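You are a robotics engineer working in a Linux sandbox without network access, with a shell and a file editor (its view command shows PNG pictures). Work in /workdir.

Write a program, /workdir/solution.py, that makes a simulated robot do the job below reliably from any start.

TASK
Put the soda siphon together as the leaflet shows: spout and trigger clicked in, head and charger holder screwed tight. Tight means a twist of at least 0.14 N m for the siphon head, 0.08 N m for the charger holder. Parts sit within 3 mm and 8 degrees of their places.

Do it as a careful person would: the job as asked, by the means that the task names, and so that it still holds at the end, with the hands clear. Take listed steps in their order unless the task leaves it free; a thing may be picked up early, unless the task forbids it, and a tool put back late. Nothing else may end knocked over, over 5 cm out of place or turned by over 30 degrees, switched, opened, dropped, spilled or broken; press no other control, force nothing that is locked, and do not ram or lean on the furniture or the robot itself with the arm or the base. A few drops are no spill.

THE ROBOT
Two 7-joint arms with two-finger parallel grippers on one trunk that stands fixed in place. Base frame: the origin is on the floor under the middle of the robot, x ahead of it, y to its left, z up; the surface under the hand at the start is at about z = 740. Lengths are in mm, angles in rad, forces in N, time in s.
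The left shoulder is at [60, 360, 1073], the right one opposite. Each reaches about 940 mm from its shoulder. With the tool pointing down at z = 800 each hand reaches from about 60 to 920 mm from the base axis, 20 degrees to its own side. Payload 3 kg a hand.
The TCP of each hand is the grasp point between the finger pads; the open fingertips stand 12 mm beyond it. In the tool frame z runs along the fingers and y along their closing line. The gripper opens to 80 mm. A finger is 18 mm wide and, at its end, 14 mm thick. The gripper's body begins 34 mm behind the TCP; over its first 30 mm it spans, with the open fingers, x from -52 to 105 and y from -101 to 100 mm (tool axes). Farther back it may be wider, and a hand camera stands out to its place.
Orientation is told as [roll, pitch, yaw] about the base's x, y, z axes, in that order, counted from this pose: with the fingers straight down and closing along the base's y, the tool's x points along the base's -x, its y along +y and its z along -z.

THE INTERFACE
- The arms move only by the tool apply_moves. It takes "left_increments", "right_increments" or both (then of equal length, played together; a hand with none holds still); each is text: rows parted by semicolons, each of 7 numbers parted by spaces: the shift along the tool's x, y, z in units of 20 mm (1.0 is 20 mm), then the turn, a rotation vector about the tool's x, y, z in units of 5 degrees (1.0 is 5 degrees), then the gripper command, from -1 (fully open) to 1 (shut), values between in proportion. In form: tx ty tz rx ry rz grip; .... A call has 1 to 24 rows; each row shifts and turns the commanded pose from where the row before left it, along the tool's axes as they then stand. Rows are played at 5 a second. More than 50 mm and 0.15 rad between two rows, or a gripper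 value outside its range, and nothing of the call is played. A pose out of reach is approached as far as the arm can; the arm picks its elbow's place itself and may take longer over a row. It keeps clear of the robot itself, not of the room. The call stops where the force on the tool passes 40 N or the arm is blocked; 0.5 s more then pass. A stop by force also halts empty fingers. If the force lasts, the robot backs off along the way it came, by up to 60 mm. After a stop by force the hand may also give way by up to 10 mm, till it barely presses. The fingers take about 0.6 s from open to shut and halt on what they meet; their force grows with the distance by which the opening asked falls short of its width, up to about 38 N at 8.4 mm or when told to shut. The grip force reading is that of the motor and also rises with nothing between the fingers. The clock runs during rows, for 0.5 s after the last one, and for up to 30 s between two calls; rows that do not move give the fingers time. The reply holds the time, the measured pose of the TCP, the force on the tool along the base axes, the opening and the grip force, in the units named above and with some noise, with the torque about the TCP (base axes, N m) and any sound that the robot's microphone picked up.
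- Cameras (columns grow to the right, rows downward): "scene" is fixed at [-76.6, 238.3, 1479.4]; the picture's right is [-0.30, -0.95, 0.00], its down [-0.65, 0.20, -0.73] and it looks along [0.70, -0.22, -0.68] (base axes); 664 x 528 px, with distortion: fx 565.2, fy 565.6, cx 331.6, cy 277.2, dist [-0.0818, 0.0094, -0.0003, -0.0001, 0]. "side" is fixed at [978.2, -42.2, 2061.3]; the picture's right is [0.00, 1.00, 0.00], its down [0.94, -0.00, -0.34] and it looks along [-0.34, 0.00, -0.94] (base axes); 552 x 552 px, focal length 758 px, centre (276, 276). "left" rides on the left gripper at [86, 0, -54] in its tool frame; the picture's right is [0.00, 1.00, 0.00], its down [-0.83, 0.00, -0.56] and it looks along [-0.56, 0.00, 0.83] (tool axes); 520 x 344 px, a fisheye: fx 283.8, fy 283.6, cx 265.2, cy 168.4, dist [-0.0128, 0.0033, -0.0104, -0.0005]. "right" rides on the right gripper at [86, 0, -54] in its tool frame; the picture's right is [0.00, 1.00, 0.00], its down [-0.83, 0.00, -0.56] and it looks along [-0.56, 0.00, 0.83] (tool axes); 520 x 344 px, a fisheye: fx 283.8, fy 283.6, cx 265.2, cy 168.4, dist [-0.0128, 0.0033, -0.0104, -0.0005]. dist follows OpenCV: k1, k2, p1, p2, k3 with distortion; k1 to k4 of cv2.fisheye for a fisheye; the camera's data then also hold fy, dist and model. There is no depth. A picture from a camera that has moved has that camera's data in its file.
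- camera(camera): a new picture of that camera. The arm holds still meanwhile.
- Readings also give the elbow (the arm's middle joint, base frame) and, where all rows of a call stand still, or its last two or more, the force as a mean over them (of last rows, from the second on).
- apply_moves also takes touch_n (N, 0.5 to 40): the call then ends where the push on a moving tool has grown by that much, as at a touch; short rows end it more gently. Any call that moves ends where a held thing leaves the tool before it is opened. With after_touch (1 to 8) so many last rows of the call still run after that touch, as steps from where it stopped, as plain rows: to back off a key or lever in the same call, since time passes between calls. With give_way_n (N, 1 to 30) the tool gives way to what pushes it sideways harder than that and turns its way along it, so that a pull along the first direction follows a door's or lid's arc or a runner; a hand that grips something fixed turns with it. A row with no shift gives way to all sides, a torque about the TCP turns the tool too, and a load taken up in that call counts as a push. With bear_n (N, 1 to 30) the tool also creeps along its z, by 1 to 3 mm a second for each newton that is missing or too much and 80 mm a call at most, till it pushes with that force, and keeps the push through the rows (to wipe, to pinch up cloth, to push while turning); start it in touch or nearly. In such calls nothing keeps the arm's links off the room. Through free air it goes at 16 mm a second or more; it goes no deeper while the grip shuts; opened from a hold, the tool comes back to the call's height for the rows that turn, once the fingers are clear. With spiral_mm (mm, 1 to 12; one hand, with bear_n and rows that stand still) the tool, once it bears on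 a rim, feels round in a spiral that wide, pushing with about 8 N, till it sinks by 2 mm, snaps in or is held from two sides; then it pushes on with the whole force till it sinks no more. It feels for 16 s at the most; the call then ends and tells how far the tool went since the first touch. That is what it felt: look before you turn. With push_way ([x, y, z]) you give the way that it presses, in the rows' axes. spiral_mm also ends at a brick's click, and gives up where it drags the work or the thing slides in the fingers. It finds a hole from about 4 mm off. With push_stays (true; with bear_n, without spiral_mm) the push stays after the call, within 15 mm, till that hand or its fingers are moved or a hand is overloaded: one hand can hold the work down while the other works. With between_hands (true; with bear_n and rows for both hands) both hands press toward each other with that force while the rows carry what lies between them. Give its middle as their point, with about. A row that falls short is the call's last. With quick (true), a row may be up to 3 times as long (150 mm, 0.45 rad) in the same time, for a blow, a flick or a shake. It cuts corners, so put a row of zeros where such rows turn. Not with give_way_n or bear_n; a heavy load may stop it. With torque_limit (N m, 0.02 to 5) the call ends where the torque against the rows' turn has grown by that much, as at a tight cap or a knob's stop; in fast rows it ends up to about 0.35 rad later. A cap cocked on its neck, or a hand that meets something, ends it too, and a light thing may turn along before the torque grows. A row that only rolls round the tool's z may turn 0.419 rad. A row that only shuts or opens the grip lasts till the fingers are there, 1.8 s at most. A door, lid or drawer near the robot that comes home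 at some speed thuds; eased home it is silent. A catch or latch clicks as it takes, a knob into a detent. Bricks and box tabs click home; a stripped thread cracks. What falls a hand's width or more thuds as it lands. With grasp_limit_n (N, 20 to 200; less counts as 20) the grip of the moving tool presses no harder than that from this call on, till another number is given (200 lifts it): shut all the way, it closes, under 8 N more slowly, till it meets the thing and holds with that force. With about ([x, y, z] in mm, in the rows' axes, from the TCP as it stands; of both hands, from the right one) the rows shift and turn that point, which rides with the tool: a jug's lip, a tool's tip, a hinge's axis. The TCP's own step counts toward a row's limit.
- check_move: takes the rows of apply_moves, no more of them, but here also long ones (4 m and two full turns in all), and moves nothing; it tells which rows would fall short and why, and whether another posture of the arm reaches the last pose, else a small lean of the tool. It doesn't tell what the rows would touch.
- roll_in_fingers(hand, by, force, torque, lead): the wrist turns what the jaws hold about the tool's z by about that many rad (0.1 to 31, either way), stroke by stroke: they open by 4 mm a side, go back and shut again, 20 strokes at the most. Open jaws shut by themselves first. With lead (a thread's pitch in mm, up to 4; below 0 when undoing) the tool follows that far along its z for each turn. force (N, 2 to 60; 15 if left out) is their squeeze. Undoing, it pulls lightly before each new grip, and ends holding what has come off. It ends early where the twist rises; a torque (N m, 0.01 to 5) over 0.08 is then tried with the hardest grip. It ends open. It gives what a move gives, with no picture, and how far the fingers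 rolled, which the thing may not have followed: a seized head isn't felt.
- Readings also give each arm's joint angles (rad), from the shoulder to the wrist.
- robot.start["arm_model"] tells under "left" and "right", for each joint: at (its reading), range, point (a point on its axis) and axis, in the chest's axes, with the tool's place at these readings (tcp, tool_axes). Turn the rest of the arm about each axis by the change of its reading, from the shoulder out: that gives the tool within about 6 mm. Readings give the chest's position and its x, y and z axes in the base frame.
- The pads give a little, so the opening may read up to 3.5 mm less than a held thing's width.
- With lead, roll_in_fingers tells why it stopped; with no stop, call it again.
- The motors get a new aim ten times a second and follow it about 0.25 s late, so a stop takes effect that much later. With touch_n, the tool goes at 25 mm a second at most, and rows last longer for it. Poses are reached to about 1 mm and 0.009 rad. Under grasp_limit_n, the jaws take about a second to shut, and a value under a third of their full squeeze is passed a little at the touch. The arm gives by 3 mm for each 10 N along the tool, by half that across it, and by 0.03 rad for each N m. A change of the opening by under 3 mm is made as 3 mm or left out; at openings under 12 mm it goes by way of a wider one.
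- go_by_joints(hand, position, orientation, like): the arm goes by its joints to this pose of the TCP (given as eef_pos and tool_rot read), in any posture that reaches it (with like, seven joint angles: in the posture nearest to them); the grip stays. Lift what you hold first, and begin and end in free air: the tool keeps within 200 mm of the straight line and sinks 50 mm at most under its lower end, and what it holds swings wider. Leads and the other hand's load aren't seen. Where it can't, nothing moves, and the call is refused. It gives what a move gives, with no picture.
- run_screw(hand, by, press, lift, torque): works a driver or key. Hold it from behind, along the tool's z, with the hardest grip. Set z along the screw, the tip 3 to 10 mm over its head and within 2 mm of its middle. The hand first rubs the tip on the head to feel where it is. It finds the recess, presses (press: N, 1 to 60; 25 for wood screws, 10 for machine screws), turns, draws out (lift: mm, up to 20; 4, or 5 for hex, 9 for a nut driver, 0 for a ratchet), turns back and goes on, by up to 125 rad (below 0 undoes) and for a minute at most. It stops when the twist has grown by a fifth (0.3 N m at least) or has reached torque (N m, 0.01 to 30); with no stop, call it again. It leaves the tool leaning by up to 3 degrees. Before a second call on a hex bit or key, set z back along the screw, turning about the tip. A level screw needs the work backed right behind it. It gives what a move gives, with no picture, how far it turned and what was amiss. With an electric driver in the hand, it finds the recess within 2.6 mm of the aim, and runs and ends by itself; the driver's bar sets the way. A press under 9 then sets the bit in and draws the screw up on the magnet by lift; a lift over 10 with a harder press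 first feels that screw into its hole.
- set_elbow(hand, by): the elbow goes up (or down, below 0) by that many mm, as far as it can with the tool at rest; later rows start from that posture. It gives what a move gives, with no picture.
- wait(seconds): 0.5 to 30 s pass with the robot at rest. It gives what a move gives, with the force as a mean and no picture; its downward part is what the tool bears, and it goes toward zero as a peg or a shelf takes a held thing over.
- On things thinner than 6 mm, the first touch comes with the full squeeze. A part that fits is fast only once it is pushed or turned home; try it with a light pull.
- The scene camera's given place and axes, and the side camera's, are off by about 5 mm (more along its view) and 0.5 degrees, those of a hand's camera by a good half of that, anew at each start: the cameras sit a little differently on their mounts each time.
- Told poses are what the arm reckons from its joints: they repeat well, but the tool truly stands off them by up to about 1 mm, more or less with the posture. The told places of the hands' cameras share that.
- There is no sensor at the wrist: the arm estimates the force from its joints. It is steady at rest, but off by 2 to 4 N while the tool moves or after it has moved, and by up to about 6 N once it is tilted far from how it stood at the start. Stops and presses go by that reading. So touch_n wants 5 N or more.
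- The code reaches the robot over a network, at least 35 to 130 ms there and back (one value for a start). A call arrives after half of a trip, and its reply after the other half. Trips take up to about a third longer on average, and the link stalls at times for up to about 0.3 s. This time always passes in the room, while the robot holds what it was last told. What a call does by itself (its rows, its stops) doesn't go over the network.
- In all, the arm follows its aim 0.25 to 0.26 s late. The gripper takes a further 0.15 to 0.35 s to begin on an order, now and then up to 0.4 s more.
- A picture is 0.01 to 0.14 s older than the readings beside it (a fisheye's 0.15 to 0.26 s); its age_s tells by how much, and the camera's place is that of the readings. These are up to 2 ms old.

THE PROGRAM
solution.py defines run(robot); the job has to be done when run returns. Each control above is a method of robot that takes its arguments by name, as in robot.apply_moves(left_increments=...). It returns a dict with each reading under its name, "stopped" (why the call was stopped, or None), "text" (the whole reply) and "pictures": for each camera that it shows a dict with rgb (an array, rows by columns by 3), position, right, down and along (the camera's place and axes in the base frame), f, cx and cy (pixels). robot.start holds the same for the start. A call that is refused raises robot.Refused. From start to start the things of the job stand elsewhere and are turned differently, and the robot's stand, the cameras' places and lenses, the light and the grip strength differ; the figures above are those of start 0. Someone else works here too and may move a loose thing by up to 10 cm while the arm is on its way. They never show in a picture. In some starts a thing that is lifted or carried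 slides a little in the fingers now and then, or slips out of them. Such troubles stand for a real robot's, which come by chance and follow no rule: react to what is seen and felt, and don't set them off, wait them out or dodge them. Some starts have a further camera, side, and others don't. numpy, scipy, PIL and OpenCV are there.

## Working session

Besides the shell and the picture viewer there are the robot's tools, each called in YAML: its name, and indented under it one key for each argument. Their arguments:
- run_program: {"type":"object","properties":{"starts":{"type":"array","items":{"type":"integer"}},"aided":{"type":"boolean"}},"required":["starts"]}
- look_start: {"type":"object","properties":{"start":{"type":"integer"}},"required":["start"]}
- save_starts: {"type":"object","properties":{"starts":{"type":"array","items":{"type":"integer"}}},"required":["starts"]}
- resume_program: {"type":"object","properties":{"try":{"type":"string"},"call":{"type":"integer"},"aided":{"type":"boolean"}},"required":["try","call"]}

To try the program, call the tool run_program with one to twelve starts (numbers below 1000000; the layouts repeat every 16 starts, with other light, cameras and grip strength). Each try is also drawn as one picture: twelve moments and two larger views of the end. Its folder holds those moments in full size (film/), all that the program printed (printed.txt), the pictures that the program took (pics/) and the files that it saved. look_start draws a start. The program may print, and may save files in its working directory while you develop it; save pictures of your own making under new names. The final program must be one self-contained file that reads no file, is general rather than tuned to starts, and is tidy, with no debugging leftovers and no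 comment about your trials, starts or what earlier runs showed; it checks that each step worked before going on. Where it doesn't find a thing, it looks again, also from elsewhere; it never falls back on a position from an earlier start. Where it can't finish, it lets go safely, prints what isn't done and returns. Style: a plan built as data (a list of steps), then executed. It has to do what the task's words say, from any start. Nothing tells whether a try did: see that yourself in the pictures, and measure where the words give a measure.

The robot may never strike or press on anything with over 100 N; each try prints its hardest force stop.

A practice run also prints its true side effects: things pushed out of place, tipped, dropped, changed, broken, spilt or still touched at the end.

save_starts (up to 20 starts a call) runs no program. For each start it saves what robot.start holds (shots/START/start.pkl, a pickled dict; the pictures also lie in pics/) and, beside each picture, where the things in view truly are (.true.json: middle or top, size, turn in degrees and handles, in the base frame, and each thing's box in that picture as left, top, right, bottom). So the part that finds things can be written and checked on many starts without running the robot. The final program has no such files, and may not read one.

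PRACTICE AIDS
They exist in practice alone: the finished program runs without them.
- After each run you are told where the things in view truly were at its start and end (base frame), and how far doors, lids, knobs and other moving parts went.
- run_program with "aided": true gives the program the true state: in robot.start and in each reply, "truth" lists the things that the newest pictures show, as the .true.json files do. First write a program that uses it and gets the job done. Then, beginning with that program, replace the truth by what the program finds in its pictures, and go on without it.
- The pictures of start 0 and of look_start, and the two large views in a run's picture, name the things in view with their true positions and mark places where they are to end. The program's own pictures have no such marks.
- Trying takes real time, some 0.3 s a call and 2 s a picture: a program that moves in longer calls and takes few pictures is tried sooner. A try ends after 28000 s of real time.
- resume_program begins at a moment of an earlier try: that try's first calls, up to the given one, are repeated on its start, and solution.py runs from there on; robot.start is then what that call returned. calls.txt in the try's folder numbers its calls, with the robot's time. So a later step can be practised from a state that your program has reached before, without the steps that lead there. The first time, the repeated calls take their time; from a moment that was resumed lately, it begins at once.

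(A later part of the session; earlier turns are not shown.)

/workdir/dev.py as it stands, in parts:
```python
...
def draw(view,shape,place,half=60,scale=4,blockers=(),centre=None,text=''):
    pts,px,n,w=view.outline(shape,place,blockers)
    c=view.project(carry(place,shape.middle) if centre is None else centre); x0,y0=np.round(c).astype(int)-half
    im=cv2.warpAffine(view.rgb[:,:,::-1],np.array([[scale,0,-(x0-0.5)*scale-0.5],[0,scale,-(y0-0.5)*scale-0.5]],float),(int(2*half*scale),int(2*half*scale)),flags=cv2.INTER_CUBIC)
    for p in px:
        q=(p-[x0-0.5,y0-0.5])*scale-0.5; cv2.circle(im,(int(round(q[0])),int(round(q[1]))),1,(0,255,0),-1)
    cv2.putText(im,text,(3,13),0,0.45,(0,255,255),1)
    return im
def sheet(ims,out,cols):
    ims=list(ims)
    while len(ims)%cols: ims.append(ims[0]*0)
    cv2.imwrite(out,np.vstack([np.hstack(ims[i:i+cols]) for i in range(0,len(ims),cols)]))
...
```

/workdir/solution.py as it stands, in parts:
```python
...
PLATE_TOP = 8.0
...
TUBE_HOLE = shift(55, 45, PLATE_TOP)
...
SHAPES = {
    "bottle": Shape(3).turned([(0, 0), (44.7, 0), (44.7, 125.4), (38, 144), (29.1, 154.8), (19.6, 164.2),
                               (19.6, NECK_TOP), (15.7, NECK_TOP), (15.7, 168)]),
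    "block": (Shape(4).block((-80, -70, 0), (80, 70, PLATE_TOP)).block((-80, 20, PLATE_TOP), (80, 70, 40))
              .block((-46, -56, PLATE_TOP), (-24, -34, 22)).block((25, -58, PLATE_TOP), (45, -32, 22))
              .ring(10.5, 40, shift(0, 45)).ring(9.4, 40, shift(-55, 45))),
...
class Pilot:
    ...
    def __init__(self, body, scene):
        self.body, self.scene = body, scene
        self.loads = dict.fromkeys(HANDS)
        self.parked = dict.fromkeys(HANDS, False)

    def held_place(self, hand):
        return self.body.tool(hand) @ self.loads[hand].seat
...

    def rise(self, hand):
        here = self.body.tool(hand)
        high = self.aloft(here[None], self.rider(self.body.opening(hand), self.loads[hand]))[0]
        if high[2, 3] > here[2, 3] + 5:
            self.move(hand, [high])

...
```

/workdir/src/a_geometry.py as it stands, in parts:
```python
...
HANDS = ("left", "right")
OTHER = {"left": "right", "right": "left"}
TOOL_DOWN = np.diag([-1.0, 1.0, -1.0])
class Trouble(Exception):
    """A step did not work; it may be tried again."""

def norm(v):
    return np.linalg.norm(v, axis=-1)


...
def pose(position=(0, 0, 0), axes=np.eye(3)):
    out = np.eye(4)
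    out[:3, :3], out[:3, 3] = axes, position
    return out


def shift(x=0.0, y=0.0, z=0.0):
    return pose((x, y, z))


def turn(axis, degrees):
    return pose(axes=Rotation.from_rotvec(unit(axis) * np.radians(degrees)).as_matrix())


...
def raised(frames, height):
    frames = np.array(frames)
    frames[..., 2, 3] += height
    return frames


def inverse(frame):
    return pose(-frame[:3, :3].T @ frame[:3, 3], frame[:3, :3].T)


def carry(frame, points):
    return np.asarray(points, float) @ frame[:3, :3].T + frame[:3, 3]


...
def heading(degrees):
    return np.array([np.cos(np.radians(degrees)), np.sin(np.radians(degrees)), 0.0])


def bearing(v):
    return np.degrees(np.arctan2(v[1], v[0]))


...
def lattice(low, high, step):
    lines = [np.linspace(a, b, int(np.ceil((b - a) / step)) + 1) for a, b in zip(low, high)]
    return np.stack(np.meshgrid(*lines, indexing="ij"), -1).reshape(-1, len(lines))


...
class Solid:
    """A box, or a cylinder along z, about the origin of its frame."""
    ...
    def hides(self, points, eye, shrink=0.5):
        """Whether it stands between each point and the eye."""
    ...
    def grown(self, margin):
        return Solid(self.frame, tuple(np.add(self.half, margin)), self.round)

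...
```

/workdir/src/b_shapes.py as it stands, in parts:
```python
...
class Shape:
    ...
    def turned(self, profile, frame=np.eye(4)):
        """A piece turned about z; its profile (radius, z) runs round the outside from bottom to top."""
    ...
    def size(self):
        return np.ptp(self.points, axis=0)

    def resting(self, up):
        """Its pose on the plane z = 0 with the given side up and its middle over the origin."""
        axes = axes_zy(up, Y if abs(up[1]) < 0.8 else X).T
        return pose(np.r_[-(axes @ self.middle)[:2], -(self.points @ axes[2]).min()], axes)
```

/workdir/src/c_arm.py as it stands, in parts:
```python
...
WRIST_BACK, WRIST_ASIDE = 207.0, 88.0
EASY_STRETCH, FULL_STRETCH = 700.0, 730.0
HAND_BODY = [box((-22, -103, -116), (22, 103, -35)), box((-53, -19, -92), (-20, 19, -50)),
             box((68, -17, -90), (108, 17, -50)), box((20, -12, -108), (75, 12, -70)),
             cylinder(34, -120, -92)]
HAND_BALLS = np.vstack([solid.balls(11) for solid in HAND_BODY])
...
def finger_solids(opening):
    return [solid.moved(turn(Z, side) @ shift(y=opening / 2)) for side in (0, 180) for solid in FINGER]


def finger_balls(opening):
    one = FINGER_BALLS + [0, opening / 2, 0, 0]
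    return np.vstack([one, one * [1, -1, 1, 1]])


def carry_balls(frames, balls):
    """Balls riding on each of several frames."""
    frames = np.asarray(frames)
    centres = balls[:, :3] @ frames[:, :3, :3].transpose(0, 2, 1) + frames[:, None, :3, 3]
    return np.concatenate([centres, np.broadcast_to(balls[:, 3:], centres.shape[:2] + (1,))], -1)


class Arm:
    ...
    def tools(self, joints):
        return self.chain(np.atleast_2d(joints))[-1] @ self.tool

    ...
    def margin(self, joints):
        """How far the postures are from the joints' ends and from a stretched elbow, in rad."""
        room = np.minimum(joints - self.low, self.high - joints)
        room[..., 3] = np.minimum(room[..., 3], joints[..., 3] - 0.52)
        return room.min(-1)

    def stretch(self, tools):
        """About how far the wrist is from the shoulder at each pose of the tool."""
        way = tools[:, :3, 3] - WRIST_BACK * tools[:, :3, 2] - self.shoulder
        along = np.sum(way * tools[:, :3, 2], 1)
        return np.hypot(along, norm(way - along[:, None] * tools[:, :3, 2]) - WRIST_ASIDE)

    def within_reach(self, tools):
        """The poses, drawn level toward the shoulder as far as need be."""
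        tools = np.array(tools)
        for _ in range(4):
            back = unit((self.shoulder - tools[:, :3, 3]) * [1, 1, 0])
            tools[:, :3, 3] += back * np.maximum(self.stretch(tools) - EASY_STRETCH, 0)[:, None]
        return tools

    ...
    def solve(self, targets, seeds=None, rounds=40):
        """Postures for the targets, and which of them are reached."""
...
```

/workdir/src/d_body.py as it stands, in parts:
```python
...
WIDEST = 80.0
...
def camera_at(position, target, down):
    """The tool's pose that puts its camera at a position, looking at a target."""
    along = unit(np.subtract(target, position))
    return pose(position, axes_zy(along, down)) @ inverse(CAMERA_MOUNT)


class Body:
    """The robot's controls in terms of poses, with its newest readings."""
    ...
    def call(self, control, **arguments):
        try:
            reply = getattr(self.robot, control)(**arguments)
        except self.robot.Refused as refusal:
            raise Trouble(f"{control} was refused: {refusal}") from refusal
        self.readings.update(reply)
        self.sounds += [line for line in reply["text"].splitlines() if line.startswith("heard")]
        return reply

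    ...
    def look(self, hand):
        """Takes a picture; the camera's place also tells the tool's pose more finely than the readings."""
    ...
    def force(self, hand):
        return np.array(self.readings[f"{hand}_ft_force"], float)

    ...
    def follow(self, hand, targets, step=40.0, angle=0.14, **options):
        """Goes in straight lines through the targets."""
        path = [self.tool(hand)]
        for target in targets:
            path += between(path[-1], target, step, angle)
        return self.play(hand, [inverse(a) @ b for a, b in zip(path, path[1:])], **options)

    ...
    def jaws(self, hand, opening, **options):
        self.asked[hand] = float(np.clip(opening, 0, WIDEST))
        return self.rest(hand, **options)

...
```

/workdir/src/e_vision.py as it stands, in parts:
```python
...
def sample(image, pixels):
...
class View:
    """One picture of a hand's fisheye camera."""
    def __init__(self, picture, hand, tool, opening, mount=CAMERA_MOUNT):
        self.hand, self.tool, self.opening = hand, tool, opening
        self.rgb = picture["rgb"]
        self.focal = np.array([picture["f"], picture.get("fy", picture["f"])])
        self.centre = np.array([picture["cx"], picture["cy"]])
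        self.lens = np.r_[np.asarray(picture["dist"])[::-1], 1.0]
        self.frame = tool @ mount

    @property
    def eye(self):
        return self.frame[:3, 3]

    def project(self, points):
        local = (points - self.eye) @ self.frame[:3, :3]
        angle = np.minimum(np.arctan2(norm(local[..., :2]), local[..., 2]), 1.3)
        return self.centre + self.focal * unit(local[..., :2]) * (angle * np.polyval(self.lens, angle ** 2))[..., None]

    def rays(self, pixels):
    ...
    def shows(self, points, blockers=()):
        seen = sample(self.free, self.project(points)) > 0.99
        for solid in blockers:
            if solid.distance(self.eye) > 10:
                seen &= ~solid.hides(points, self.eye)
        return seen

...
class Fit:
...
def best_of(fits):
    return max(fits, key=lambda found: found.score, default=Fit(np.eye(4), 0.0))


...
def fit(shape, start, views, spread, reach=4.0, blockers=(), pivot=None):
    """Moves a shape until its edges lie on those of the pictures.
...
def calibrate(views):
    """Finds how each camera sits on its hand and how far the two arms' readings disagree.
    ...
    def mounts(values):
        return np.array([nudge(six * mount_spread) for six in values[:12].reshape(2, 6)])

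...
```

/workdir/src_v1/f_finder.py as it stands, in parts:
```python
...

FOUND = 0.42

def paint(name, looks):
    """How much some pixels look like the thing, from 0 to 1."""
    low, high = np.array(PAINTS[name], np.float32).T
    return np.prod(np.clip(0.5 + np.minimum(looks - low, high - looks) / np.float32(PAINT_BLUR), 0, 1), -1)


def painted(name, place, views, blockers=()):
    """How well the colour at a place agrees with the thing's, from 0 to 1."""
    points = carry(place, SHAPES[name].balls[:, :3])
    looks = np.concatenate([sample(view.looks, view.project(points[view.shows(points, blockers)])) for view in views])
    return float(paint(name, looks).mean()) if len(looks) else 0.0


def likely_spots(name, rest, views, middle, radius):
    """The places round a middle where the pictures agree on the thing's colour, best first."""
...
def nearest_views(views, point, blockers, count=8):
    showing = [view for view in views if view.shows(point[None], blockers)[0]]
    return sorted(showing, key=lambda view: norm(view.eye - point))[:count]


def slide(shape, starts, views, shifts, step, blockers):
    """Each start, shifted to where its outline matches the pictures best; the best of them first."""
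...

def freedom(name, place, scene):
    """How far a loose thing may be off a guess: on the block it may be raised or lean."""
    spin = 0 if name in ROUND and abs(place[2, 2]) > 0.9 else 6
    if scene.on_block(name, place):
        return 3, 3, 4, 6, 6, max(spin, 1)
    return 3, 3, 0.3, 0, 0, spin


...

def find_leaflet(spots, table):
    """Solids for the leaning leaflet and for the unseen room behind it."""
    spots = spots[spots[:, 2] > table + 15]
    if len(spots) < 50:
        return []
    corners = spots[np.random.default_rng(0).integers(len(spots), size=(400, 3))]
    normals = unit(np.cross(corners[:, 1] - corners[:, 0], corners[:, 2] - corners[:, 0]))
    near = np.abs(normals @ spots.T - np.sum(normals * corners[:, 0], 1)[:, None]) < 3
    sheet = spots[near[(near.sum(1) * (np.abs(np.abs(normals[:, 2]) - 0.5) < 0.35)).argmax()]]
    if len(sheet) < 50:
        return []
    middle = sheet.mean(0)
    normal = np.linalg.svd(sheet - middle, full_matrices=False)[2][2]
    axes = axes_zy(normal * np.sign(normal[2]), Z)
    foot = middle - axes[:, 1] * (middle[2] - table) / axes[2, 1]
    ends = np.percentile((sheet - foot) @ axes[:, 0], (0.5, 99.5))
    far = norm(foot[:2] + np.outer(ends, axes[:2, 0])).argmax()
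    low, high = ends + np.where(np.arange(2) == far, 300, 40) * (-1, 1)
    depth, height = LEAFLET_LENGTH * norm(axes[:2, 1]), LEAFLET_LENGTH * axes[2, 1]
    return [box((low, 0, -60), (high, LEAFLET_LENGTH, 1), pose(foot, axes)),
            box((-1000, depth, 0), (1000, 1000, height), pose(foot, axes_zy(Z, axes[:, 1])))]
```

```bash
cd /workdir && sed -i 's/EASY_STRETCH, FULL_STRETCH = 700.0, 730.0/EASY_STRETCH, FULL_STRETCH = 700.0, 715.0/' src/c_arm.py && python3 - <<'E'
s=open('src/f_finder.py').read()
head=s[:s.index('def freedom(')]
leaf=s[s.index('def find_leaflet('):]
head=head.replace('FOUND = 0.42','FOUND = 0.36').replace('''def painted(name, place, views, blockers=()):
    """How well the colour at a place agrees with the thing's, from 0 to 1."""
    points = carry(place, SHAPES[name].balls[:, :3])
    looks = np.concatenate([sample(view.looks, view.project(points[view.shows(points, blockers)])) for view in views])
    return float(paint(name, looks).mean()) if len(looks) else 0.0
''','''def judged(name, found, views, blockers):
    """A fit, marked down where the colour inside its outline is not the thing's."""
    points = carry(found.place, SHAPES[name].balls[:, :3])
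    looks = np.concatenate([sample(view.looks, view.project(points[view.shows(points, blockers)])) for view in views])
    agreement = paint(name, looks).mean() if len(looks) else 0.0
    return Fit(found.place, found.score * min(1.0, 0.4 + 2 * agreement))
''')
mid='''def track(shape, starts, shifts, views, spread, blockers, pivot=None):
    """Fits a shape where it was, at the first start, unless another start or a shift of it fits clearly better."""
    still = fit(shape, starts[0], views, spread, 4.0, blockers, pivot)
    moved = best_of(fit(shape, start, views, spread, 3.0, blockers, pivot)
                    for start in slide(shape, starts, views, shifts, 2.0, blockers)[:2])
    return moved if moved.score > still.score + 0.03 else still


def spins_unseen(name, place):
    return name in ROUND and abs(place[2, 2]) > 0.9


def freedom(name, place, scene):
    """How far a loose thing may be off a guess: on the block, or off the table, it may be raised or lean."""
    spin = 0 if spins_unseen(name, place) else 6
    if scene.on_block(name, place) or carry(place, SHAPES[name].points)[:, 2].min() > scene.table + 5:
        return 3, 3, 4, 6, 6, spin
    return 3, 3, 0.3, 0, 0, spin


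def examine(name, rests, spot, views, scene):
    """The best fit of a thing near a spot."""
    shape, blockers = SHAPES[name], scene.blockers(name)
    views = nearest_views(views, spot + carry(rests[0], shape.middle), blockers)
    if len(views) < 2:
        return best_of([])
    radius = 10 + 0.4 * np.ptp(carry(rests[0], shape.points)[:, :2], axis=0).max()
    step = max(3.0, radius / 11)
    starts = [pose(spot) @ turn(Z, yaw) @ rest for rest in rests
              for yaw in ([0] if spins_unseen(name, rest) else range(0, 360, 15))]
    shifts = lattice((-radius, -radius, 0), (radius, radius, 0), step)
    if any(scene.on_block(name, start) for start in starts):
        shifts = np.vstack([shifts, shifts + PLATE_TOP * Z])
    found = best_of(fit(shape, start, views, freedom(name, start, scene), 4.0, blockers)
                    for start in slide(shape, starts, views[:5], shifts, step, blockers)[:4])
    found = fit(shape, found.place, views, freedom(name, found.place, scene), 3.0, blockers)
    return judged(name, found, views, blockers)


def find(name, ups, views, scene, middle, radius):
    """The best fit of a thing that lies with one of some sides up, within a radius of a middle."""
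    rests = [SHAPES[name].resting(up) for up in ups]
    spots = likely_spots(name, rests[0], views, np.r_[middle[:2], scene.table], radius)
    spots = [spot for spot in spots if scene.has_room(name, np.r_[spot + 12 * Z, 3][None])]
    fits = (examine(name, rests, spot, views, scene) for spot in spots[:3 if name in ("bottle", "block") else 7])
    return best_of(found for found in fits if scene.may_be_at(name, found.place))


'''
open('src/f_finder.py','w').write(head+mid+leaf)
E
cat > src/g_pilot.py <<'E'


# ---------------------------------------------------------------- what stands where, and ways round it

FAR = 40.0
HEADROOM = 335.0
TABLE_GUESS = 740.0


def gap_to(solids, balls):
    """The room between some solids and each set of balls, up to FAR."""
    flat = balls.reshape(-1, 4)
    gaps = np.full(len(flat), FAR)
    x, y, z, radius = np.ascontiguousarray(flat.T)
    for solid in solids:
        middle, extent = solid.frame[:3, 3], np.abs(solid.frame[:3, :3]) @ solid.half + FAR
        near = np.flatnonzero(z - radius < middle[2] + extent[2])
        near = near[(np.abs(x[near] - middle[0]) - radius[near] < extent[0])
                    & (np.abs(y[near] - middle[1]) - radius[near] < extent[1])]
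        gaps[near] = np.minimum(gaps[near], solid.distance(flat[near, :3]) - radius[near])
    return gaps.reshape(balls.shape[:-1]).min(-1)


def ball_solids(balls):
    return [Solid(pose(ball[:3]), (ball[3],) * 3, True) for ball in balls]


@dataclass
class Scene:
    """What is known of the things on the table."""
    table: float = TABLE_GUESS
    places: dict = field(default_factory=dict)
    away: set = field(default_factory=set)  # held or lost: their places are only where they were last
    siphon: list = field(default_factory=lambda: ["bottle"])
    clutter: list = field(default_factory=list)
    decoys: list = field(default_factory=list)

    def knows(self, name):
        return name in self.places and name not in self.away

    def group(self, name):
        return self.siphon if name in self.siphon else [name]

    def note(self, name, place):
        """Notes a thing's place; what is joined with it goes along."""
        if name in self.places:
            change = place @ inverse(self.places[name])
            self.places.update({other: change @ self.places[other] for other in self.group(name)})
        self.places[name] = place
        self.away.discard(name)

    def lose(self, name, place):
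        self.places[name] = place
        self.away.add(name)

    def home(self, name):
        return self.places[JOINTS[name].host] @ JOINTS[name].home

    def hulls(self, names):
        return [solid.moved(self.places[name]) for name in names if self.knows(name) for solid in SHAPES[name].hull]

    def cores(self, names):
        return [solid.moved(self.places[name]) for name in names if self.knows(name) for solid in SHAPES[name].core]

    def solids(self, without=()):
        return [solid.grown(10) for solid in self.clutter] + self.hulls(set(self.places) - set(without))

    def blockers(self, name):
        """The big things that may hide a thing from a camera."""
        others = {"bottle", "block", "head"} - set(self.group(name))
        return self.clutter[:1] + [solid for solid in self.cores(others) if min(solid.half) > 5]

    def on_block(self, name, place):
        """Whether a part lies over the drying block's plate."""
        if name in ("block", "bottle") or not self.knows("block"):
            return False
        points = carry(inverse(self.places["block"]) @ place, SHAPES[name].points)
        return bool(np.all(np.abs(points[:, :2]) < SHAPES["block"].size[:2] / 2 + 2, 1).any())

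    def has_room(self, name, balls):
        """Whether a thing could fill some balls, for all else that is known."""
        others = [] if name == "block" else set(self.places) - {"block", *self.group(name)}
        return gap_to(self.clutter[1:] + self.hulls(others), balls) > -3

    def may_be_at(self, name, place):
        """Whether there is room there, and close looks have not found the place empty twice."""
        empty = sum(name == other and norm(place[:3, 3] - spot) < 8 for other, spot in self.decoys)
        return empty < 2 and self.has_room(name, carry_balls([place], SHAPES[name].balls)[0])


@dataclass
class Load:
    """A part in a hand, and its pose in the tool's frame."""
    name: str
    seat: np.ndarray


@dataclass
class Route:
    """Poses from free air down to a goal, with the posture at the first."""
    hand: str
    poses: np.ndarray
    joints: np.ndarray
    index: int
    merit: float


def best_route(routes):
    return max(routes, key=lambda route: route.merit, default=None)


def rider(opening, load=None):
    """Balls round a hand and its load; those of the hand's body keep some more distance."""
    balls = [HAND_BALLS + [0, 0, 0, 3], finger_balls(opening)]
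    if load:
        balls.append(carry_balls([load.seat], SHAPES[load.name].balls)[0])
    return np.vstack(balls)


def hand_solids(tool, opening):
    return [solid.moved(tool) for solid in HAND_BODY + finger_solids(opening)]


class Pilot:
    """Plans and makes the arms' ways through free air."""

    def __init__(self, body, scene):
        self.body, self.scene = body, scene
        self.loads = dict.fromkeys(HANDS)
        self.parked = dict.fromkeys(HANDS, False)

    def held_place(self, hand):
        return self.body.tool(hand) @ self.loads[hand].seat

    def hand_solids(self, hand):
        return hand_solids(self.body.tool(hand), self.body.opening(hand))

    def arm_solids(self, hand):
        """A whole arm as it stands."""
        load = self.loads[hand]
        held = [solid.moved(self.held_place(hand)) for solid in SHAPES[load.name].hull] if load else []
        return self.hand_solids(hand) + held + ball_solids(self.body.arms[hand].balls(self.body.joints(hand))[0])

    def lift_needed(self, tools, balls):
        """How far the poses have to rise until all that rides on them is well above everything on the table."""
        lowest = (tools[:, 2, :3] @ balls[:, :3].T - balls[:, 3]).min(1) + tools[:, 2, 3]
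        top = max([self.scene.table + HEADROOM] + [self.scene.places[name][2, 3] + SHAPES[name].size[2] + 70
                                                   for name in self.scene.siphon[1:]])
        return np.maximum(top - lowest, 0)

    def routes(self, hand, ways, balls, solids, costs=0.0, least=1.0, high_balls=None):
        """The usable ones of some ways (each a few poses), best first; each starts in free air."""
        ways, arm = np.asarray(ways), self.body.arms[hand]
        gates = raised(ways[:, 0], self.lift_needed(ways[:, 0], balls if high_balls is None else high_balls))
        ways = np.concatenate([arm.within_reach(gates)[:, None], ways], 1)
        gaps, margins, joints = np.full(len(ways), FAR), np.ones(len(ways)), np.zeros((len(ways), 7))
        left = np.flatnonzero((arm.stretch(ways.reshape(-1, 4, 4)).reshape(len(ways), -1) < FULL_STRETCH).all(1))
        for stage in range(ways.shape[1] - 1, -1, -1):
            for share in (0, 0.12, 0.3, 0.6) if stage else (0,):
                riding = carry_balls(ways[left, stage], balls)
                riding[..., :3] += share * (ways[left, stage - 1] - ways[left, stage])[:, None, :3, 3]
                gaps[left] = np.minimum(gaps[left], gap_to(solids, riding))
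                left = left[(gaps[left] > least) & ((riding[..., 2] - riding[..., 3]).min(1) > self.scene.table + 0.5)]
            if len(left) == 0:
                return []
            joints[left], ok = arm.solve(ways[left, stage], None if stage == ways.shape[1] - 1 else joints[left])
            margins[left] = np.minimum(margins[left], arm.margin(joints[left]))
            links = arm.balls(joints[left]) + [0, 0, 0, 8]
            gaps[left] = np.minimum(gaps[left], gap_to(solids, links))
            left = left[ok & (margins[left] > 0.04) & (gaps[left] > least)
                        & ((links[..., 2] - links[..., 3]).min(1) > self.scene.table)]
        merit = 2 * np.log(np.clip(gaps, 0.1, 15) / 15) + 2 * np.log(np.clip(margins, 0.01, 0.4) / 0.4) - costs
        return [Route(hand, ways[k], joints[k], k, merit[k]) for k in sorted(left, key=lambda k: -merit[k])]

    def check_load(self, hand):
        load = self.loads[hand]
        if load and self.body.opening(hand) < 2:
            self.scene.lose(load.name, self.held_place(hand))
            self.loads[hand] = None
            raise Trouble(f"the {load.name} slipped out of the {hand} hand")

    def arrive(self, hand, stopped):
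        """Checks the load after a move, and hands on why the move was stopped."""
        self.parked[hand] = False
        if stopped and self.loads[hand]:
            self.body.call("wait", seconds=0.8)
        self.check_load(hand)
        return stopped

    def feel(self, hand, targets, step, touch):
        """Goes slowly through the targets; tells whether it met something."""
        return bool(self.arrive(hand, self.body.follow(hand, targets, step, touch_n=touch)))

    def move(self, hand, targets, step=25.0, **options):
        if stopped := self.arrive(hand, self.body.follow(hand, targets, step, **options)):
            raise Trouble(f"the {hand} hand was stopped: {stopped}")

    def aim(self, hand, point, target, tolerance=0.4):
        """Brings a point of the tool's frame to a target, making up for what the arm falls short."""
        for _ in range(4):
            miss = target - carry(self.body.tool(hand), point)
            if norm(miss[:2]) < tolerance and abs(miss[2]) < 1:
                break
            self.move(hand, [pose(miss) @ self.body.tool(hand)])

    def ease(self, hand):
        """Takes back a downward push."""
        for _ in range(3):
            if (push := self.body.force(hand)[2]) < 5:
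                break
            self.move(hand, [raised(self.body.tool(hand), 0.35 * push)], 4)

    def rise(self, hand):
        here = self.body.tool(hand)[None]
        lift = self.lift_needed(here, rider(self.body.opening(hand), self.loads[hand]))[0]
        if lift > 5:
            self.move(hand, self.body.arms[hand].within_reach([raised(here[0], lift * k / 3) for k in (1, 2, 3)]), 30)

    def swing(self, hand, target, joints):
        self.rise(hand)
        if stopped := self.arrive(hand, self.body.swing(hand, target, joints)):
            raise Trouble(f"the {hand} arm was stopped: {stopped}")

    def park(self, hand):
        if not self.parked[hand]:
            arm = self.body.arms[hand]
            target = pose(arm.shoulder + [240, np.sign(arm.shoulder[1]) * 160, 180], TOOL_DOWN)
            self.swing(hand, target, arm.solve([target])[0][0])
            self.parked[hand] = True

    def enter(self, route, stages=1):
        """Swings to the route's start and goes down its first stages."""
        self.swing(route.hand, route.poses[0], route.joints)
        self.move(route.hand, route.poses[1:1 + stages])

    def back_off(self, hand, distance=55.0):
        self.move(hand, [self.body.tool(hand) @ shift(z=-distance)], 15)
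E
cat > src/h_scout.py <<'E'


# ---------------------------------------------------------------- looking for things and at them

# Sights of the left hand, mirrored for the right: x of the spot looked at, the view's heading, its lean.
SWEEP = [(350, 0, 10), (560, 0, 35), (820, -15, 38), (760, -70, 22), (560, -90, 35), (360, -130, 28),
         (480, 180, 25), (420, 70, 25), (720, 35, 25)]
OVERVIEW = (260, 40, -160)
SEARCH_ORDER = ("bottle", "tube", "head", "holder", "sleeve", "seal", "trigger", "spout", "charger")


class Scout:
    """Finds and measures the things with the hand cameras."""

    def __init__(self, pilot):
        self.pilot, self.body, self.scene = pilot, pilot.body, pilot.scene
        self.middle = np.array([580.0, 0.0, 0.0])
        self.sightings = {}
        self.ground = None

    def tour(self, hand, sights, height=400.0):
        """Pictures of the table from free air; a sight is x, y, heading and lean."""
        self.pilot.park(OTHER[hand])
        arm, views = self.body.arms[hand], []
        if not self.pilot.loads[hand]:
            self.pilot.rise(hand)
            self.body.jaws(hand, WIDEST)
        for x, y, way, lean in sights:
            spot, way = np.array([x, y, self.scene.table]), heading(way)
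            tool = camera_at(spot + height * (Z - way * np.tan(np.radians(lean))), spot, way)[None]
            tool = raised(tool, self.pilot.lift_needed(tool, rider(WIDEST, self.pilot.loads[hand])))
            tool = arm.within_reach(tool)
            joints, ok = arm.solve(tool)
            if ok[0] and arm.margin(joints)[0] > 0.05:
                try:
                    self.pilot.swing(hand, tool[0], joints[0])
                except Refusal:
                    continue
                views.append(self.body.look(hand))
        return views

    def sweep(self):
        return [view for hand, side in zip(HANDS, (1, -1))
                for view in self.tour(hand, [(x, self.middle[1], side * way, lean) for x, way, lean in SWEEP])]

    def look_round(self, spot):
        hand = min(HANDS, key=lambda h: norm(self.body.arms[h].shoulder - spot) + 200 * bool(self.pilot.loads[h]))
        outward = bearing(spot - self.body.arms[hand].shoulder)
        return self.tour(hand, [(*spot[:2], outward + way, lean)
                                for way, lean in ((-120, 20), (-55, 25), (0, 12), (0, 35), (55, 25), (120, 20))])

    def survey(self):
        """Finds the bottle, looks the table over round it, calibrates the cameras and finds all things."""
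        views = []
        for hand, side in zip(HANDS, (1, -1)):
            views += self.tour(hand, [(520, side * y, 0, 15) for y in OVERVIEW], 520)
            bottle = find("bottle", [Z], views, self.scene, self.middle, 650)
            if bottle.score > FOUND:
                self.middle[1] = bottle.place[1, 3]
                break
        views = self.sweep()
        self.body.mounts, offsets, spots = calibrate(views)
        views = [view.recalibrated(self.body.mounts[view.hand], offsets[view.hand]) for view in views]
        self.body.offsets = {hand: self.body.offsets[hand] + offsets[hand] for hand in HANDS}
        self.map(views, spots)

    def map(self, views, spots):
        self.scene.clutter = find_leaflet(spots, self.scene.table)
        for name in SEARCH_ORDER:
            self.spot(name, views, self.middle, 450, [USUAL_RESTS[name]])
        if not self.scene.knows("bottle"):
            raise Trouble("the bottle is nowhere to be seen")
        rises = [fit(SHAPES[name], place, self.sightings[name], (2, 2, 4, 0, 0, 0), 3.0,
                     self.scene.blockers(name)).place[2, 3] - place[2, 3]
                 for name, place in self.scene.places.items() if not self.scene.on_block(name, place)]
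        self.scene.table += np.median(rises)
        self.scene.places = {name: raised(place, np.median(rises)) for name, place in self.scene.places.items()}
        self.ground = np.vstack([carry(place, SHAPES[name].middle)[:2] for name, place in self.scene.places.items()])

    def spot(self, name, views, middle, radius, rests):
        """Looks for a thing in some views; rests are sets of sides that may be up."""
        fits = []
        if name == "tube" and self.spot("block", views, middle, radius, [[Z]]):
            place, blockers = self.scene.places["block"] @ TUBE_HOLE, self.scene.blockers(name)
            near = nearest_views(views, carry(place, SHAPES[name].middle), blockers)
            if self.scene.may_be_at(name, place):
                fits.append(fit(SHAPES[name], place, near, (2, 2, 1, 1, 1, 0), 3.0, blockers))
        if best_of(fits).score < FOUND:
            fits += [find(name, ups, views, self.scene, middle, radius) for ups in rests]
        found = best_of(fits)
        if found.score < FOUND:
            return False
        self.scene.note(name, found.place)
        self.sightings[name] = nearest_views(views, carry(found.place, SHAPES[name].middle), self.scene.blockers(name))
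        return True

    def need(self, name):
        """Looks for a lost thing: round where it was last, then over the whole table."""
        if self.scene.knows(name):
            return
        rests = [USUAL_RESTS[name]] + [[up] for up in FALLEN_RESTS[name]]
        last = carry(self.scene.places[name], SHAPES[name].middle) if name in self.scene.places else None
        if not (last is not None and self.spot(name, self.look_round(last), last, 220, rests)
                or self.spot(name, self.sweep(), self.middle, 550, rests)):
            raise Trouble(f"the {name} is nowhere to be seen")
        if name == "bottle" and "head" in self.scene.siphon:
            self.follow_siphon(self.sightings[name], range(0, 360, 10))

    def confirm(self, name, hand):
        """Measures a loose part from close above; gives its place if that is much as it was known."""
        view, shape, place = self.body.look(hand), SHAPES[name], self.scene.places[name]
        spread, blockers = freedom(name, place, self.scene), self.scene.blockers(name)
        found = best_of(judged(name, fit(shape, start, [view], spread, 6.0, blockers), [view], blockers)
                        for start in [place] + [place @ twin for twin in TWINS.get(name, [])])
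        if found.score < FOUND:
            self.scene.lose(name, place)
            self.scene.decoys.append((name, place[:3, 3]))
            raise Trouble(f"the {name} is not where it was")
        found = fit(shape, found.place, [view] + self.sightings[name], spread, 2.0, blockers)
        self.scene.note(name, found.place)
        if norm(carry(found.place, shape.points) - carry(place, shape.points)).max() > 12:
            self.sightings[name] = []
            raise Trouble(f"the {name} lies otherwise than it did")
        return found.place

    def screens(self, without=()):
        """The hands, their loads and the siphon, as far as they hide other things."""
        solids = self.scene.cores(set(self.scene.siphon) - set(without))
        for hand, load in self.pilot.loads.items():
            solids += self.pilot.hand_solids(hand)
            if load and load.name not in without:
                solids += [solid.moved(self.pilot.held_place(hand)) for solid in SHAPES[load.name].core]
        return solids

    def follow_load(self, hand, views):
        """Measures how a part sits between the fingers, where it may have slid or swung."""
        load, tool = self.pilot.loads[hand], self.body.tool(hand)
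        starts = [tool @ turn(Y, angle) @ load.seat for angle in sorted(range(-40, 41, 5), key=abs)]
        found = track(SHAPES[load.name], starts, lattice((-14, 0, -14), (14, 0, 14), 2) @ tool[:3, :3].T, views,
                      (2, 0.6, 2, 1.5, 4, 1.5), self.screens([load.name]), tool)
        if found.score < FOUND:
            raise Trouble(f"the {load.name} cannot be made out in the {hand} hand")
        load.seat = inverse(tool) @ found.place

    def follow_siphon(self, views, spins=(0, -12, 12, -24, 24)):
        """Measures where the siphon stands and, once it has its head, how it is turned."""
        name = "head" if "head" in self.scene.siphon else "bottle"
        place = self.scene.places[name]
        found = track(SHAPES[name], [place @ turn(Z, spin) for spin in (spins if name == "head" else [0])],
                      lattice((-16, -16, 0), (16, 16, 0), 2), views, (2, 2, 0.5, 0, 0, 4 * (name == "head")),
                      self.screens([name]), place)
        if found.score < FOUND:
            self.scene.away.add("bottle")
            raise Trouble("the siphon is not where it was")
        self.scene.note(name, found.place)

    def measure(self, name, place, views):
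        """Fits a part that should sit in the siphon, at about a place."""
        blockers = self.screens([name])
        spin = 0 if name in ROUND else 3
        found = track(SHAPES[name], [place], lattice((-2, -2, -2), (2, 2, 14), 2), views, (2, 2, 3, 4, 4, spin), blockers)
        return judged(name, found, views, blockers)

    def watch(self, hand, point, tools):
        """Posts the other hand where its camera sees a point from the side, clear of some poses of this one."""
        opening = self.body.opening(hand)
        busy = self.pilot.arm_solids(hand) + [solid for tool in tools for solid in hand_solids(tool, opening)]
        screens = self.scene.hulls(self.scene.siphon) + self.pilot.hand_solids(hand) + self.scene.clutter[:1]
        screens = [solid for solid in screens if solid.distance(point) > 0]
        ways, costs = [], []
        for distance, dip, way in itertools.product((190, 230, 280, 340), (12, 25, 38), range(0, 360, 15)):
            sight = heading(way) * np.cos(np.radians(dip)) - Z * np.sin(np.radians(dip))
            eye = point - distance * sight
            if not any(solid.hides(point[None], eye)[0] for solid in screens):
                tool = camera_at(eye, point, Z)
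                ways.append([pose(-60 * heading(way)) @ tool, tool])
                costs.append(distance / 40 + 4 * (1 - abs(sight @ tools[0][:3, 1])))
        solids = self.scene.solids() + [solid.grown(15) for solid in busy]
        route = best_route(self.pilot.routes(OTHER[hand], ways, rider(WIDEST), solids, np.array(costs)) if ways else [])
        if not route:
            raise Trouble(f"the {OTHER[hand]} hand finds no place to watch from")
        self.body.jaws(route.hand, WIDEST)
        self.pilot.enter(route, 2)
        self.pilot.exits[route.hand] = route.poses[1]

    def both_look(self, hand):
        return [self.body.look(hand), self.body.look(OTHER[hand])]
E
python3 - <<'E'
def sub(f,a,b,n=1):
    s=open(f).read(); assert a in s,(f,a); open(f,'w').write(s.replace(a,b,n))
sub('/workdir/src/a_geometry.py','''def norm(v):''','''class Refusal(Trouble):
    """The robot would not take a call, and nothing moved."""


def norm(v):''')
sub('/workdir/src/d_body.py','raise Trouble(f"{control} was','raise Refusal(f"{control} was')
sub('/workdir/src/e_vision.py','''        self.hand, self.tool, self.opening = hand, tool, opening
''','''        self.picture, self.hand, self.tool, self.opening = picture, hand, tool, opening
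''')
sub('/workdir/src/e_vision.py','''    @property
    def eye''','''    def recalibrated(self, mount, offset):
        return View(self.picture, self.hand, pose(offset) @ self.tool, self.opening, mount)

    @property
    def eye''')
sub('/workdir/src/g_pilot.py','''        self.parked = dict.fromkeys(HANDS, False)
''','''        self.parked = dict.fromkeys(HANDS, False)
        self.exits = {}  # poses by way of which hands have to leave where they are
''')
sub('/workdir/src/g_pilot.py','''    def rise(self, hand):
''','''    def rise(self, hand):
        if hand in self.exits:
            self.move(hand, [self.exits.pop(hand)])
''')
E
cat > fd2.py <<'E'
import sys; sys.ONLY='abcdefgh'
from dev import *
def offline(s):
    st=pickle.load(open(f'shots/{s%16}/start.pkl','rb'))
    class R: start=st
    b=Body(R); sc=Scene(); p=Pilot(b,sc); return Scout(p)
if __name__=='__main__':
  _spot=Scout.spot; _note=best_of
  for s in map(int,sys.argv[1:]):
    V,T,sp=survey(s); k=offline(s); k.middle[1]=T['bottle']['centre'][1]; t=time.time(); sc=k.scene; k.map(V[2:],sp); out=[]
    for n in SEARCH_ORDER+('block',):
        if not sc.knows(n): out.append(n+' MISSING'); continue
        P=sc.places[n]; c=carry(P,SHAPES[n].middle); d=norm(c[:2]-T[n]['centre'][:2]); bl=sc.blockers(n)
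        f=fit(SHAPES[n],P,k.sightings[n],(.1,.1,.1,0,0,0),1,bl); j=judged(n,f,k.sightings[n],bl)
        out.append(f"{n[:3]} {f.score*100:.0f},{j.score*100:.0f}/{d:.0f}")
    pickle.dump((sc.table,sc.places,[(c.frame,c.half) for c in sc.clutter]),open(f'v/scene{s}.pkl','wb'))
    print(s,round(time.time()-t),round(sc.table,1),' | '.join(out),flush=True)
E
export OMP_NUM_THREADS=1; (python3 fd2.py 16 17 18 19 20 21 22 23 > v/o1.txt 2>&1 & python3 fd2.py 24 25 26 27 28 29 30 31 > v/o2.txt 2>&1; wait); cat v/o1.txt v/o2.txt
```

```text
16 42 740.1 bot 66,66/1 | tub 64,64/1 | hea 77,77/1 | hol 81,81/1 | sle 67,67/1 | sea 77,77/1 | tri 69,69/1 | spo 59,59/2 | cha 80,80/1 | blo 53,38/1
17 38 740.0 bot 62,62/0 | tub 67,67/0 | hea 72,72/1 | hol 75,75/0 | sle 68,68/0 | sea 76,76/1 | tri 65,65/1 | spo 67,67/2 | cha 71,71/1 | blo 52,52/1
18 48 740.0 bot 60,60/1 | tub 62,62/0 | hea 73,73/1 | hol 80,80/1 | sle 69,69/0 | sea 72,72/1 | tri 59,59/0 | spo 59,59/1 | cha 69,69/1 | blo 55,55/1
19 39 739.9 bot 61,61/1 | tub 61,61/1 | hea 72,72/1 | hol 77,77/1 | sle 76,76/1 | sea 79,79/1 | tri 65,65/1 | spo 64,64/2 | cha 61,61/1 | blo 48,48/2
20 59 739.6 bot 64,64/1 | tub 63,63/0 | hea 71,57/1 | hol 77,77/0 | sle 69,69/0 | sea 71,71/0 | tri 61,61/1 | spo 64,64/2 | cha 78,78/1 | blo 51,51/1
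21 64 740.2 bot 63,63/1 | tub 66,66/1 | hea 75,75/1 | hol 73,73/2 | sle 68,68/2 | sea 74,74/1 | tri 63,63/2 | spo 60,60/3 | cha 65,65/1 | blo 51,51/1
22 60 740.1 bot 65,65/1 | tub 63,63/2 | hea 75,75/1 | hol 77,77/1 | sle 72,72/1 | sea 74,74/1 | tri 69,69/1 | spo 65,65/4 | cha 67,67/2 | blo 56,56/2
23 67 740.0 bot 66,66/0 | tub 63,63/1 | hea 72,72/1 | hol 79,79/1 | sle 75,75/1 | sea 78,78/1 | tri 63,63/0 | spo 61,61/3 | cha 63,63/1 | blo 55,55/1
24 38 740.3 bot 72,72/0 | tub 68,68/0 | hea 73,73/0 | hol 81,81/0 | sle 70,70/0 | sea 79,79/0 | tri 62,62/1 | spo 62,62/2 | cha 75,75/0 | blo 53,53/1
25 41 740.0 bot 62,62/0 | tub 60,60/1 | hea 67,67/1 | hol 73,73/0 | sle 72,72/0 | sea 73,73/0 | tri 57,57/1 | spo 55,55/1 | cha 57,57/1 | blo 50,50/0
26 46 740.0 bot 63,63/1 | tub 56,56/1 | hea 72,72/1 | hol 76,76/1 | sle 70,70/1 | sea 75,75/1 | tri 68,68/15 | spo 61,61/2 | cha 71,71/1 | blo 56,56/1
27 41 740.1 bot 64,64/1 | tub 59,59/2 | hea 71,71/1 | hol 78,78/2 | sle 69,69/1 | sea 70,70/2 | tri 59,59/1 | spo 59,59/2 | cha 61,61/2 | blo 52,52/2
28 63 740.3 bot 58,58/1 | tub 56,56/0 | hea 66,66/0 | hol 73,73/1 | sle 69,69/0 | sea 70,70/1 | tri 59,59/0 | spo 66,66/1 | cha 51,51/1 | blo 50,50/0
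29 68 740.1 bot 58,58/1 | tub 64,64/1 | hea 68,68/0 | hol 75,75/0 | sle 66,66/1 | sea 70,70/1 | tri 67,67/1 | spo 54,54/2 | cha 65,65/0 | blo 50,50/1
30 57 739.8 bot 62,62/1 | tub 60,60/1 | hea 70,70/0 | hol 72,72/1 | sle 74,74/0 | sea 70,70/1 | tri 59,59/1 | spo 56,56/1 | cha 66,66/0 | blo 51,51/0
31 63 739.8 bot 65,65/1 | tub 60,60/1 | hea 74,74/1 | hol 81,81/1 | sle 67,67/1 | sea 73,73/0 | tri 62,62/0 | spo 69,69/1 | cha 64,64/0 | blo 55,55/0
```

```bash
cd /workdir && cat > tmp1.py <<'E'
from fd2 import *
ims=[]
for s,n in ((26,'trigger'),(19,'spout'),(28,'spout'),(25,'trigger')):
    V,T,sp=survey(s); z,P,C=pickle.load(open(f'v/scene{s}.pkl','rb')); c=carry(P[n],SHAPES[n].middle)
    print(s,n,c,P[n][2,:3],T[n]['centre'],T[n]['tilt'],T[n]['foot_top_z'],[t['centre'] for v in V for t in v.truth or [] if NAMES.get(t['name'])==n][::6])
    for v in nearest_views(V[2:],c,[],5): ims.append(draw(v,SHAPES[n],P[n],30,4,text=f'{s} {n}'))
sheet(ims,'v/lean1.png',5)
for s in range(16,32):
    V,T,sp=survey(s); z,P,C=pickle.load(open(f'v/scene{s}.pkl','rb')); S=[Solid(f,h) for f,h in C]; o=[]
    L={(tuple(t['centre']),t['yaw']):t for v in V for t in v.truth or [] if t['name']=='leaflet'}
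    for (c,yaw),t in L.items():
        F=pose(c)@turn(Z,yaw); pts=carry(F@shift(0,-96,-133)@turn(X,60.5),lattice((-210,20,0),(210,305,0),30))
        d=np.min([k.distance(pts) for k in S],0); o.append(f'{c[:2]} {yaw} out {d.max():.0f} in {d.min():.0f}')
    lk=[np.percentile(sample(v.looks,v.project(carry(P['block'],SHAPES['block'].balls[:,:3])))[:,:2],50,axis=0) for v in nearest_views(V[2:],P['block'][:3,3],[],4)]
    print(s,o,np.mean(lk,0))
E
python3 tmp1.py
```

```text
26 trigger [781.92 -92.96 758.94] [ 0.93  0.15 -0.34] [791.0, -81.0, 755.0] 85 [745.0, 765.0] [[791.0, -81.0, 755.0], [791.0, -81.0, 755.0], [791.0, -81.0, 755.0], [791.0, -81.0, 755.0]]
19 spout [587.46   9.12 751.33] [-1.    0.05 -0.01] [589.0, 10.0, 752.0] 99 [740.0, 765.0] [[589.0, 10.0, 752.0], [589.0, 10.0, 752.0], [589.0, 10.0, 752.0], [589.0, 10.0, 752.0]]
28 spout [588.89 181.77 751.87] [-0.98 -0.19  0.01] [589.0, 181.0, 749.0] 85 [736.0, 763.0] [[589.0, 181.0, 749.0], [589.0, 181.0, 749.0], [589.0, 181.0, 749.0], [589.0, 181.0, 749.0]]
25 trigger [728.4   69.59 756.33] [1.   0.04 0.01] [728.0, 70.0, 755.0] 85 [745.0, 765.0] [[728.0, 70.0, 755.0], [728.0, 70.0, 755.0], [728.0, 70.0, 755.0], [728.0, 70.0, 755.0]]
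16 ['(612.0, -330.0) -179.0 out -1 in -5', '(500.0, -541.0) 0.0 out -4 in -128'] [0.21 0.31]
17 ['(500.0, -541.0) 0.0 out -3 in -127', '(708.0, -328.0) 179.0 out -1 in -6'] [0.31 0.41]
18 ['(699.0, -271.0) 177.0 out -2 in -5', '(550.0, -491.0) 0.0 out -3 in -127'] [0.29 0.39]
19 ['(697.0, -348.0) 180.0 out 0 in -4', '(500.0, -591.0) 0.0 out -3 in -127'] [0.31 0.35]
20 ['(716.0, -207.0) -177.0 out 1 in -4', '(500.0, -441.0) 0.0 out -3 in -127'] [0.33 0.43]
21 ['(695.0, -352.0) -177.0 out -2 in -6', '(500.0, -591.0) 0.0 out -3 in -127'] [0.3  0.38]
22 ['(730.0, -263.0) 178.0 out -2 in -4', '(550.0, -491.0) 0.0 out -4 in -128'] [0.3  0.34]
23 ['(695.0, -391.0) 179.0 out -1 in -6', '(550.0, -641.0) 0.0 out -3 in -127'] [0.3  0.38]
24 ['(697.0, -308.0) 178.0 out -2 in -5', '(500.0, -541.0) 0.0 out -3 in -127'] [0.33 0.37]
25 ['(667.0, -262.0) -175.0 out -0 in -6', '(500.0, -491.0) 0.0 out -3 in -127'] [0.29 0.34]
26 ['(600.0, -641.0) 0.0 out -3 in -127', '(810.0, -399.0) 180.0 out -1 in -4'] [0.31 0.34]
27 ['(691.0, -250.0) -180.0 out -2 in -5', '(500.0, -491.0) 0.0 out -4 in -128'] [0.29 0.38]
28 ['(928.0, -18.0) -137.0 out -3 in -5', '(949.0, -312.0) 45.0 out -4 in -128'] [0.3  0.38]
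29 ['(757.0, -273.0) -180.0 out -1 in -5', '(550.0, -541.0) 0.0 out -3 in -127'] [0.29 0.35]
30 ['(773.0, 308.0) -131.0 out 1 in -5', '(842.0, 6.0) 45.0 out -3 in -127'] [0.32 0.39]
31 ['(741.0, -264.0) -176.0 out -0 in -5', '(550.0, -491.0) 0.0 out -4 in -128'] [0.29 0.32]
```

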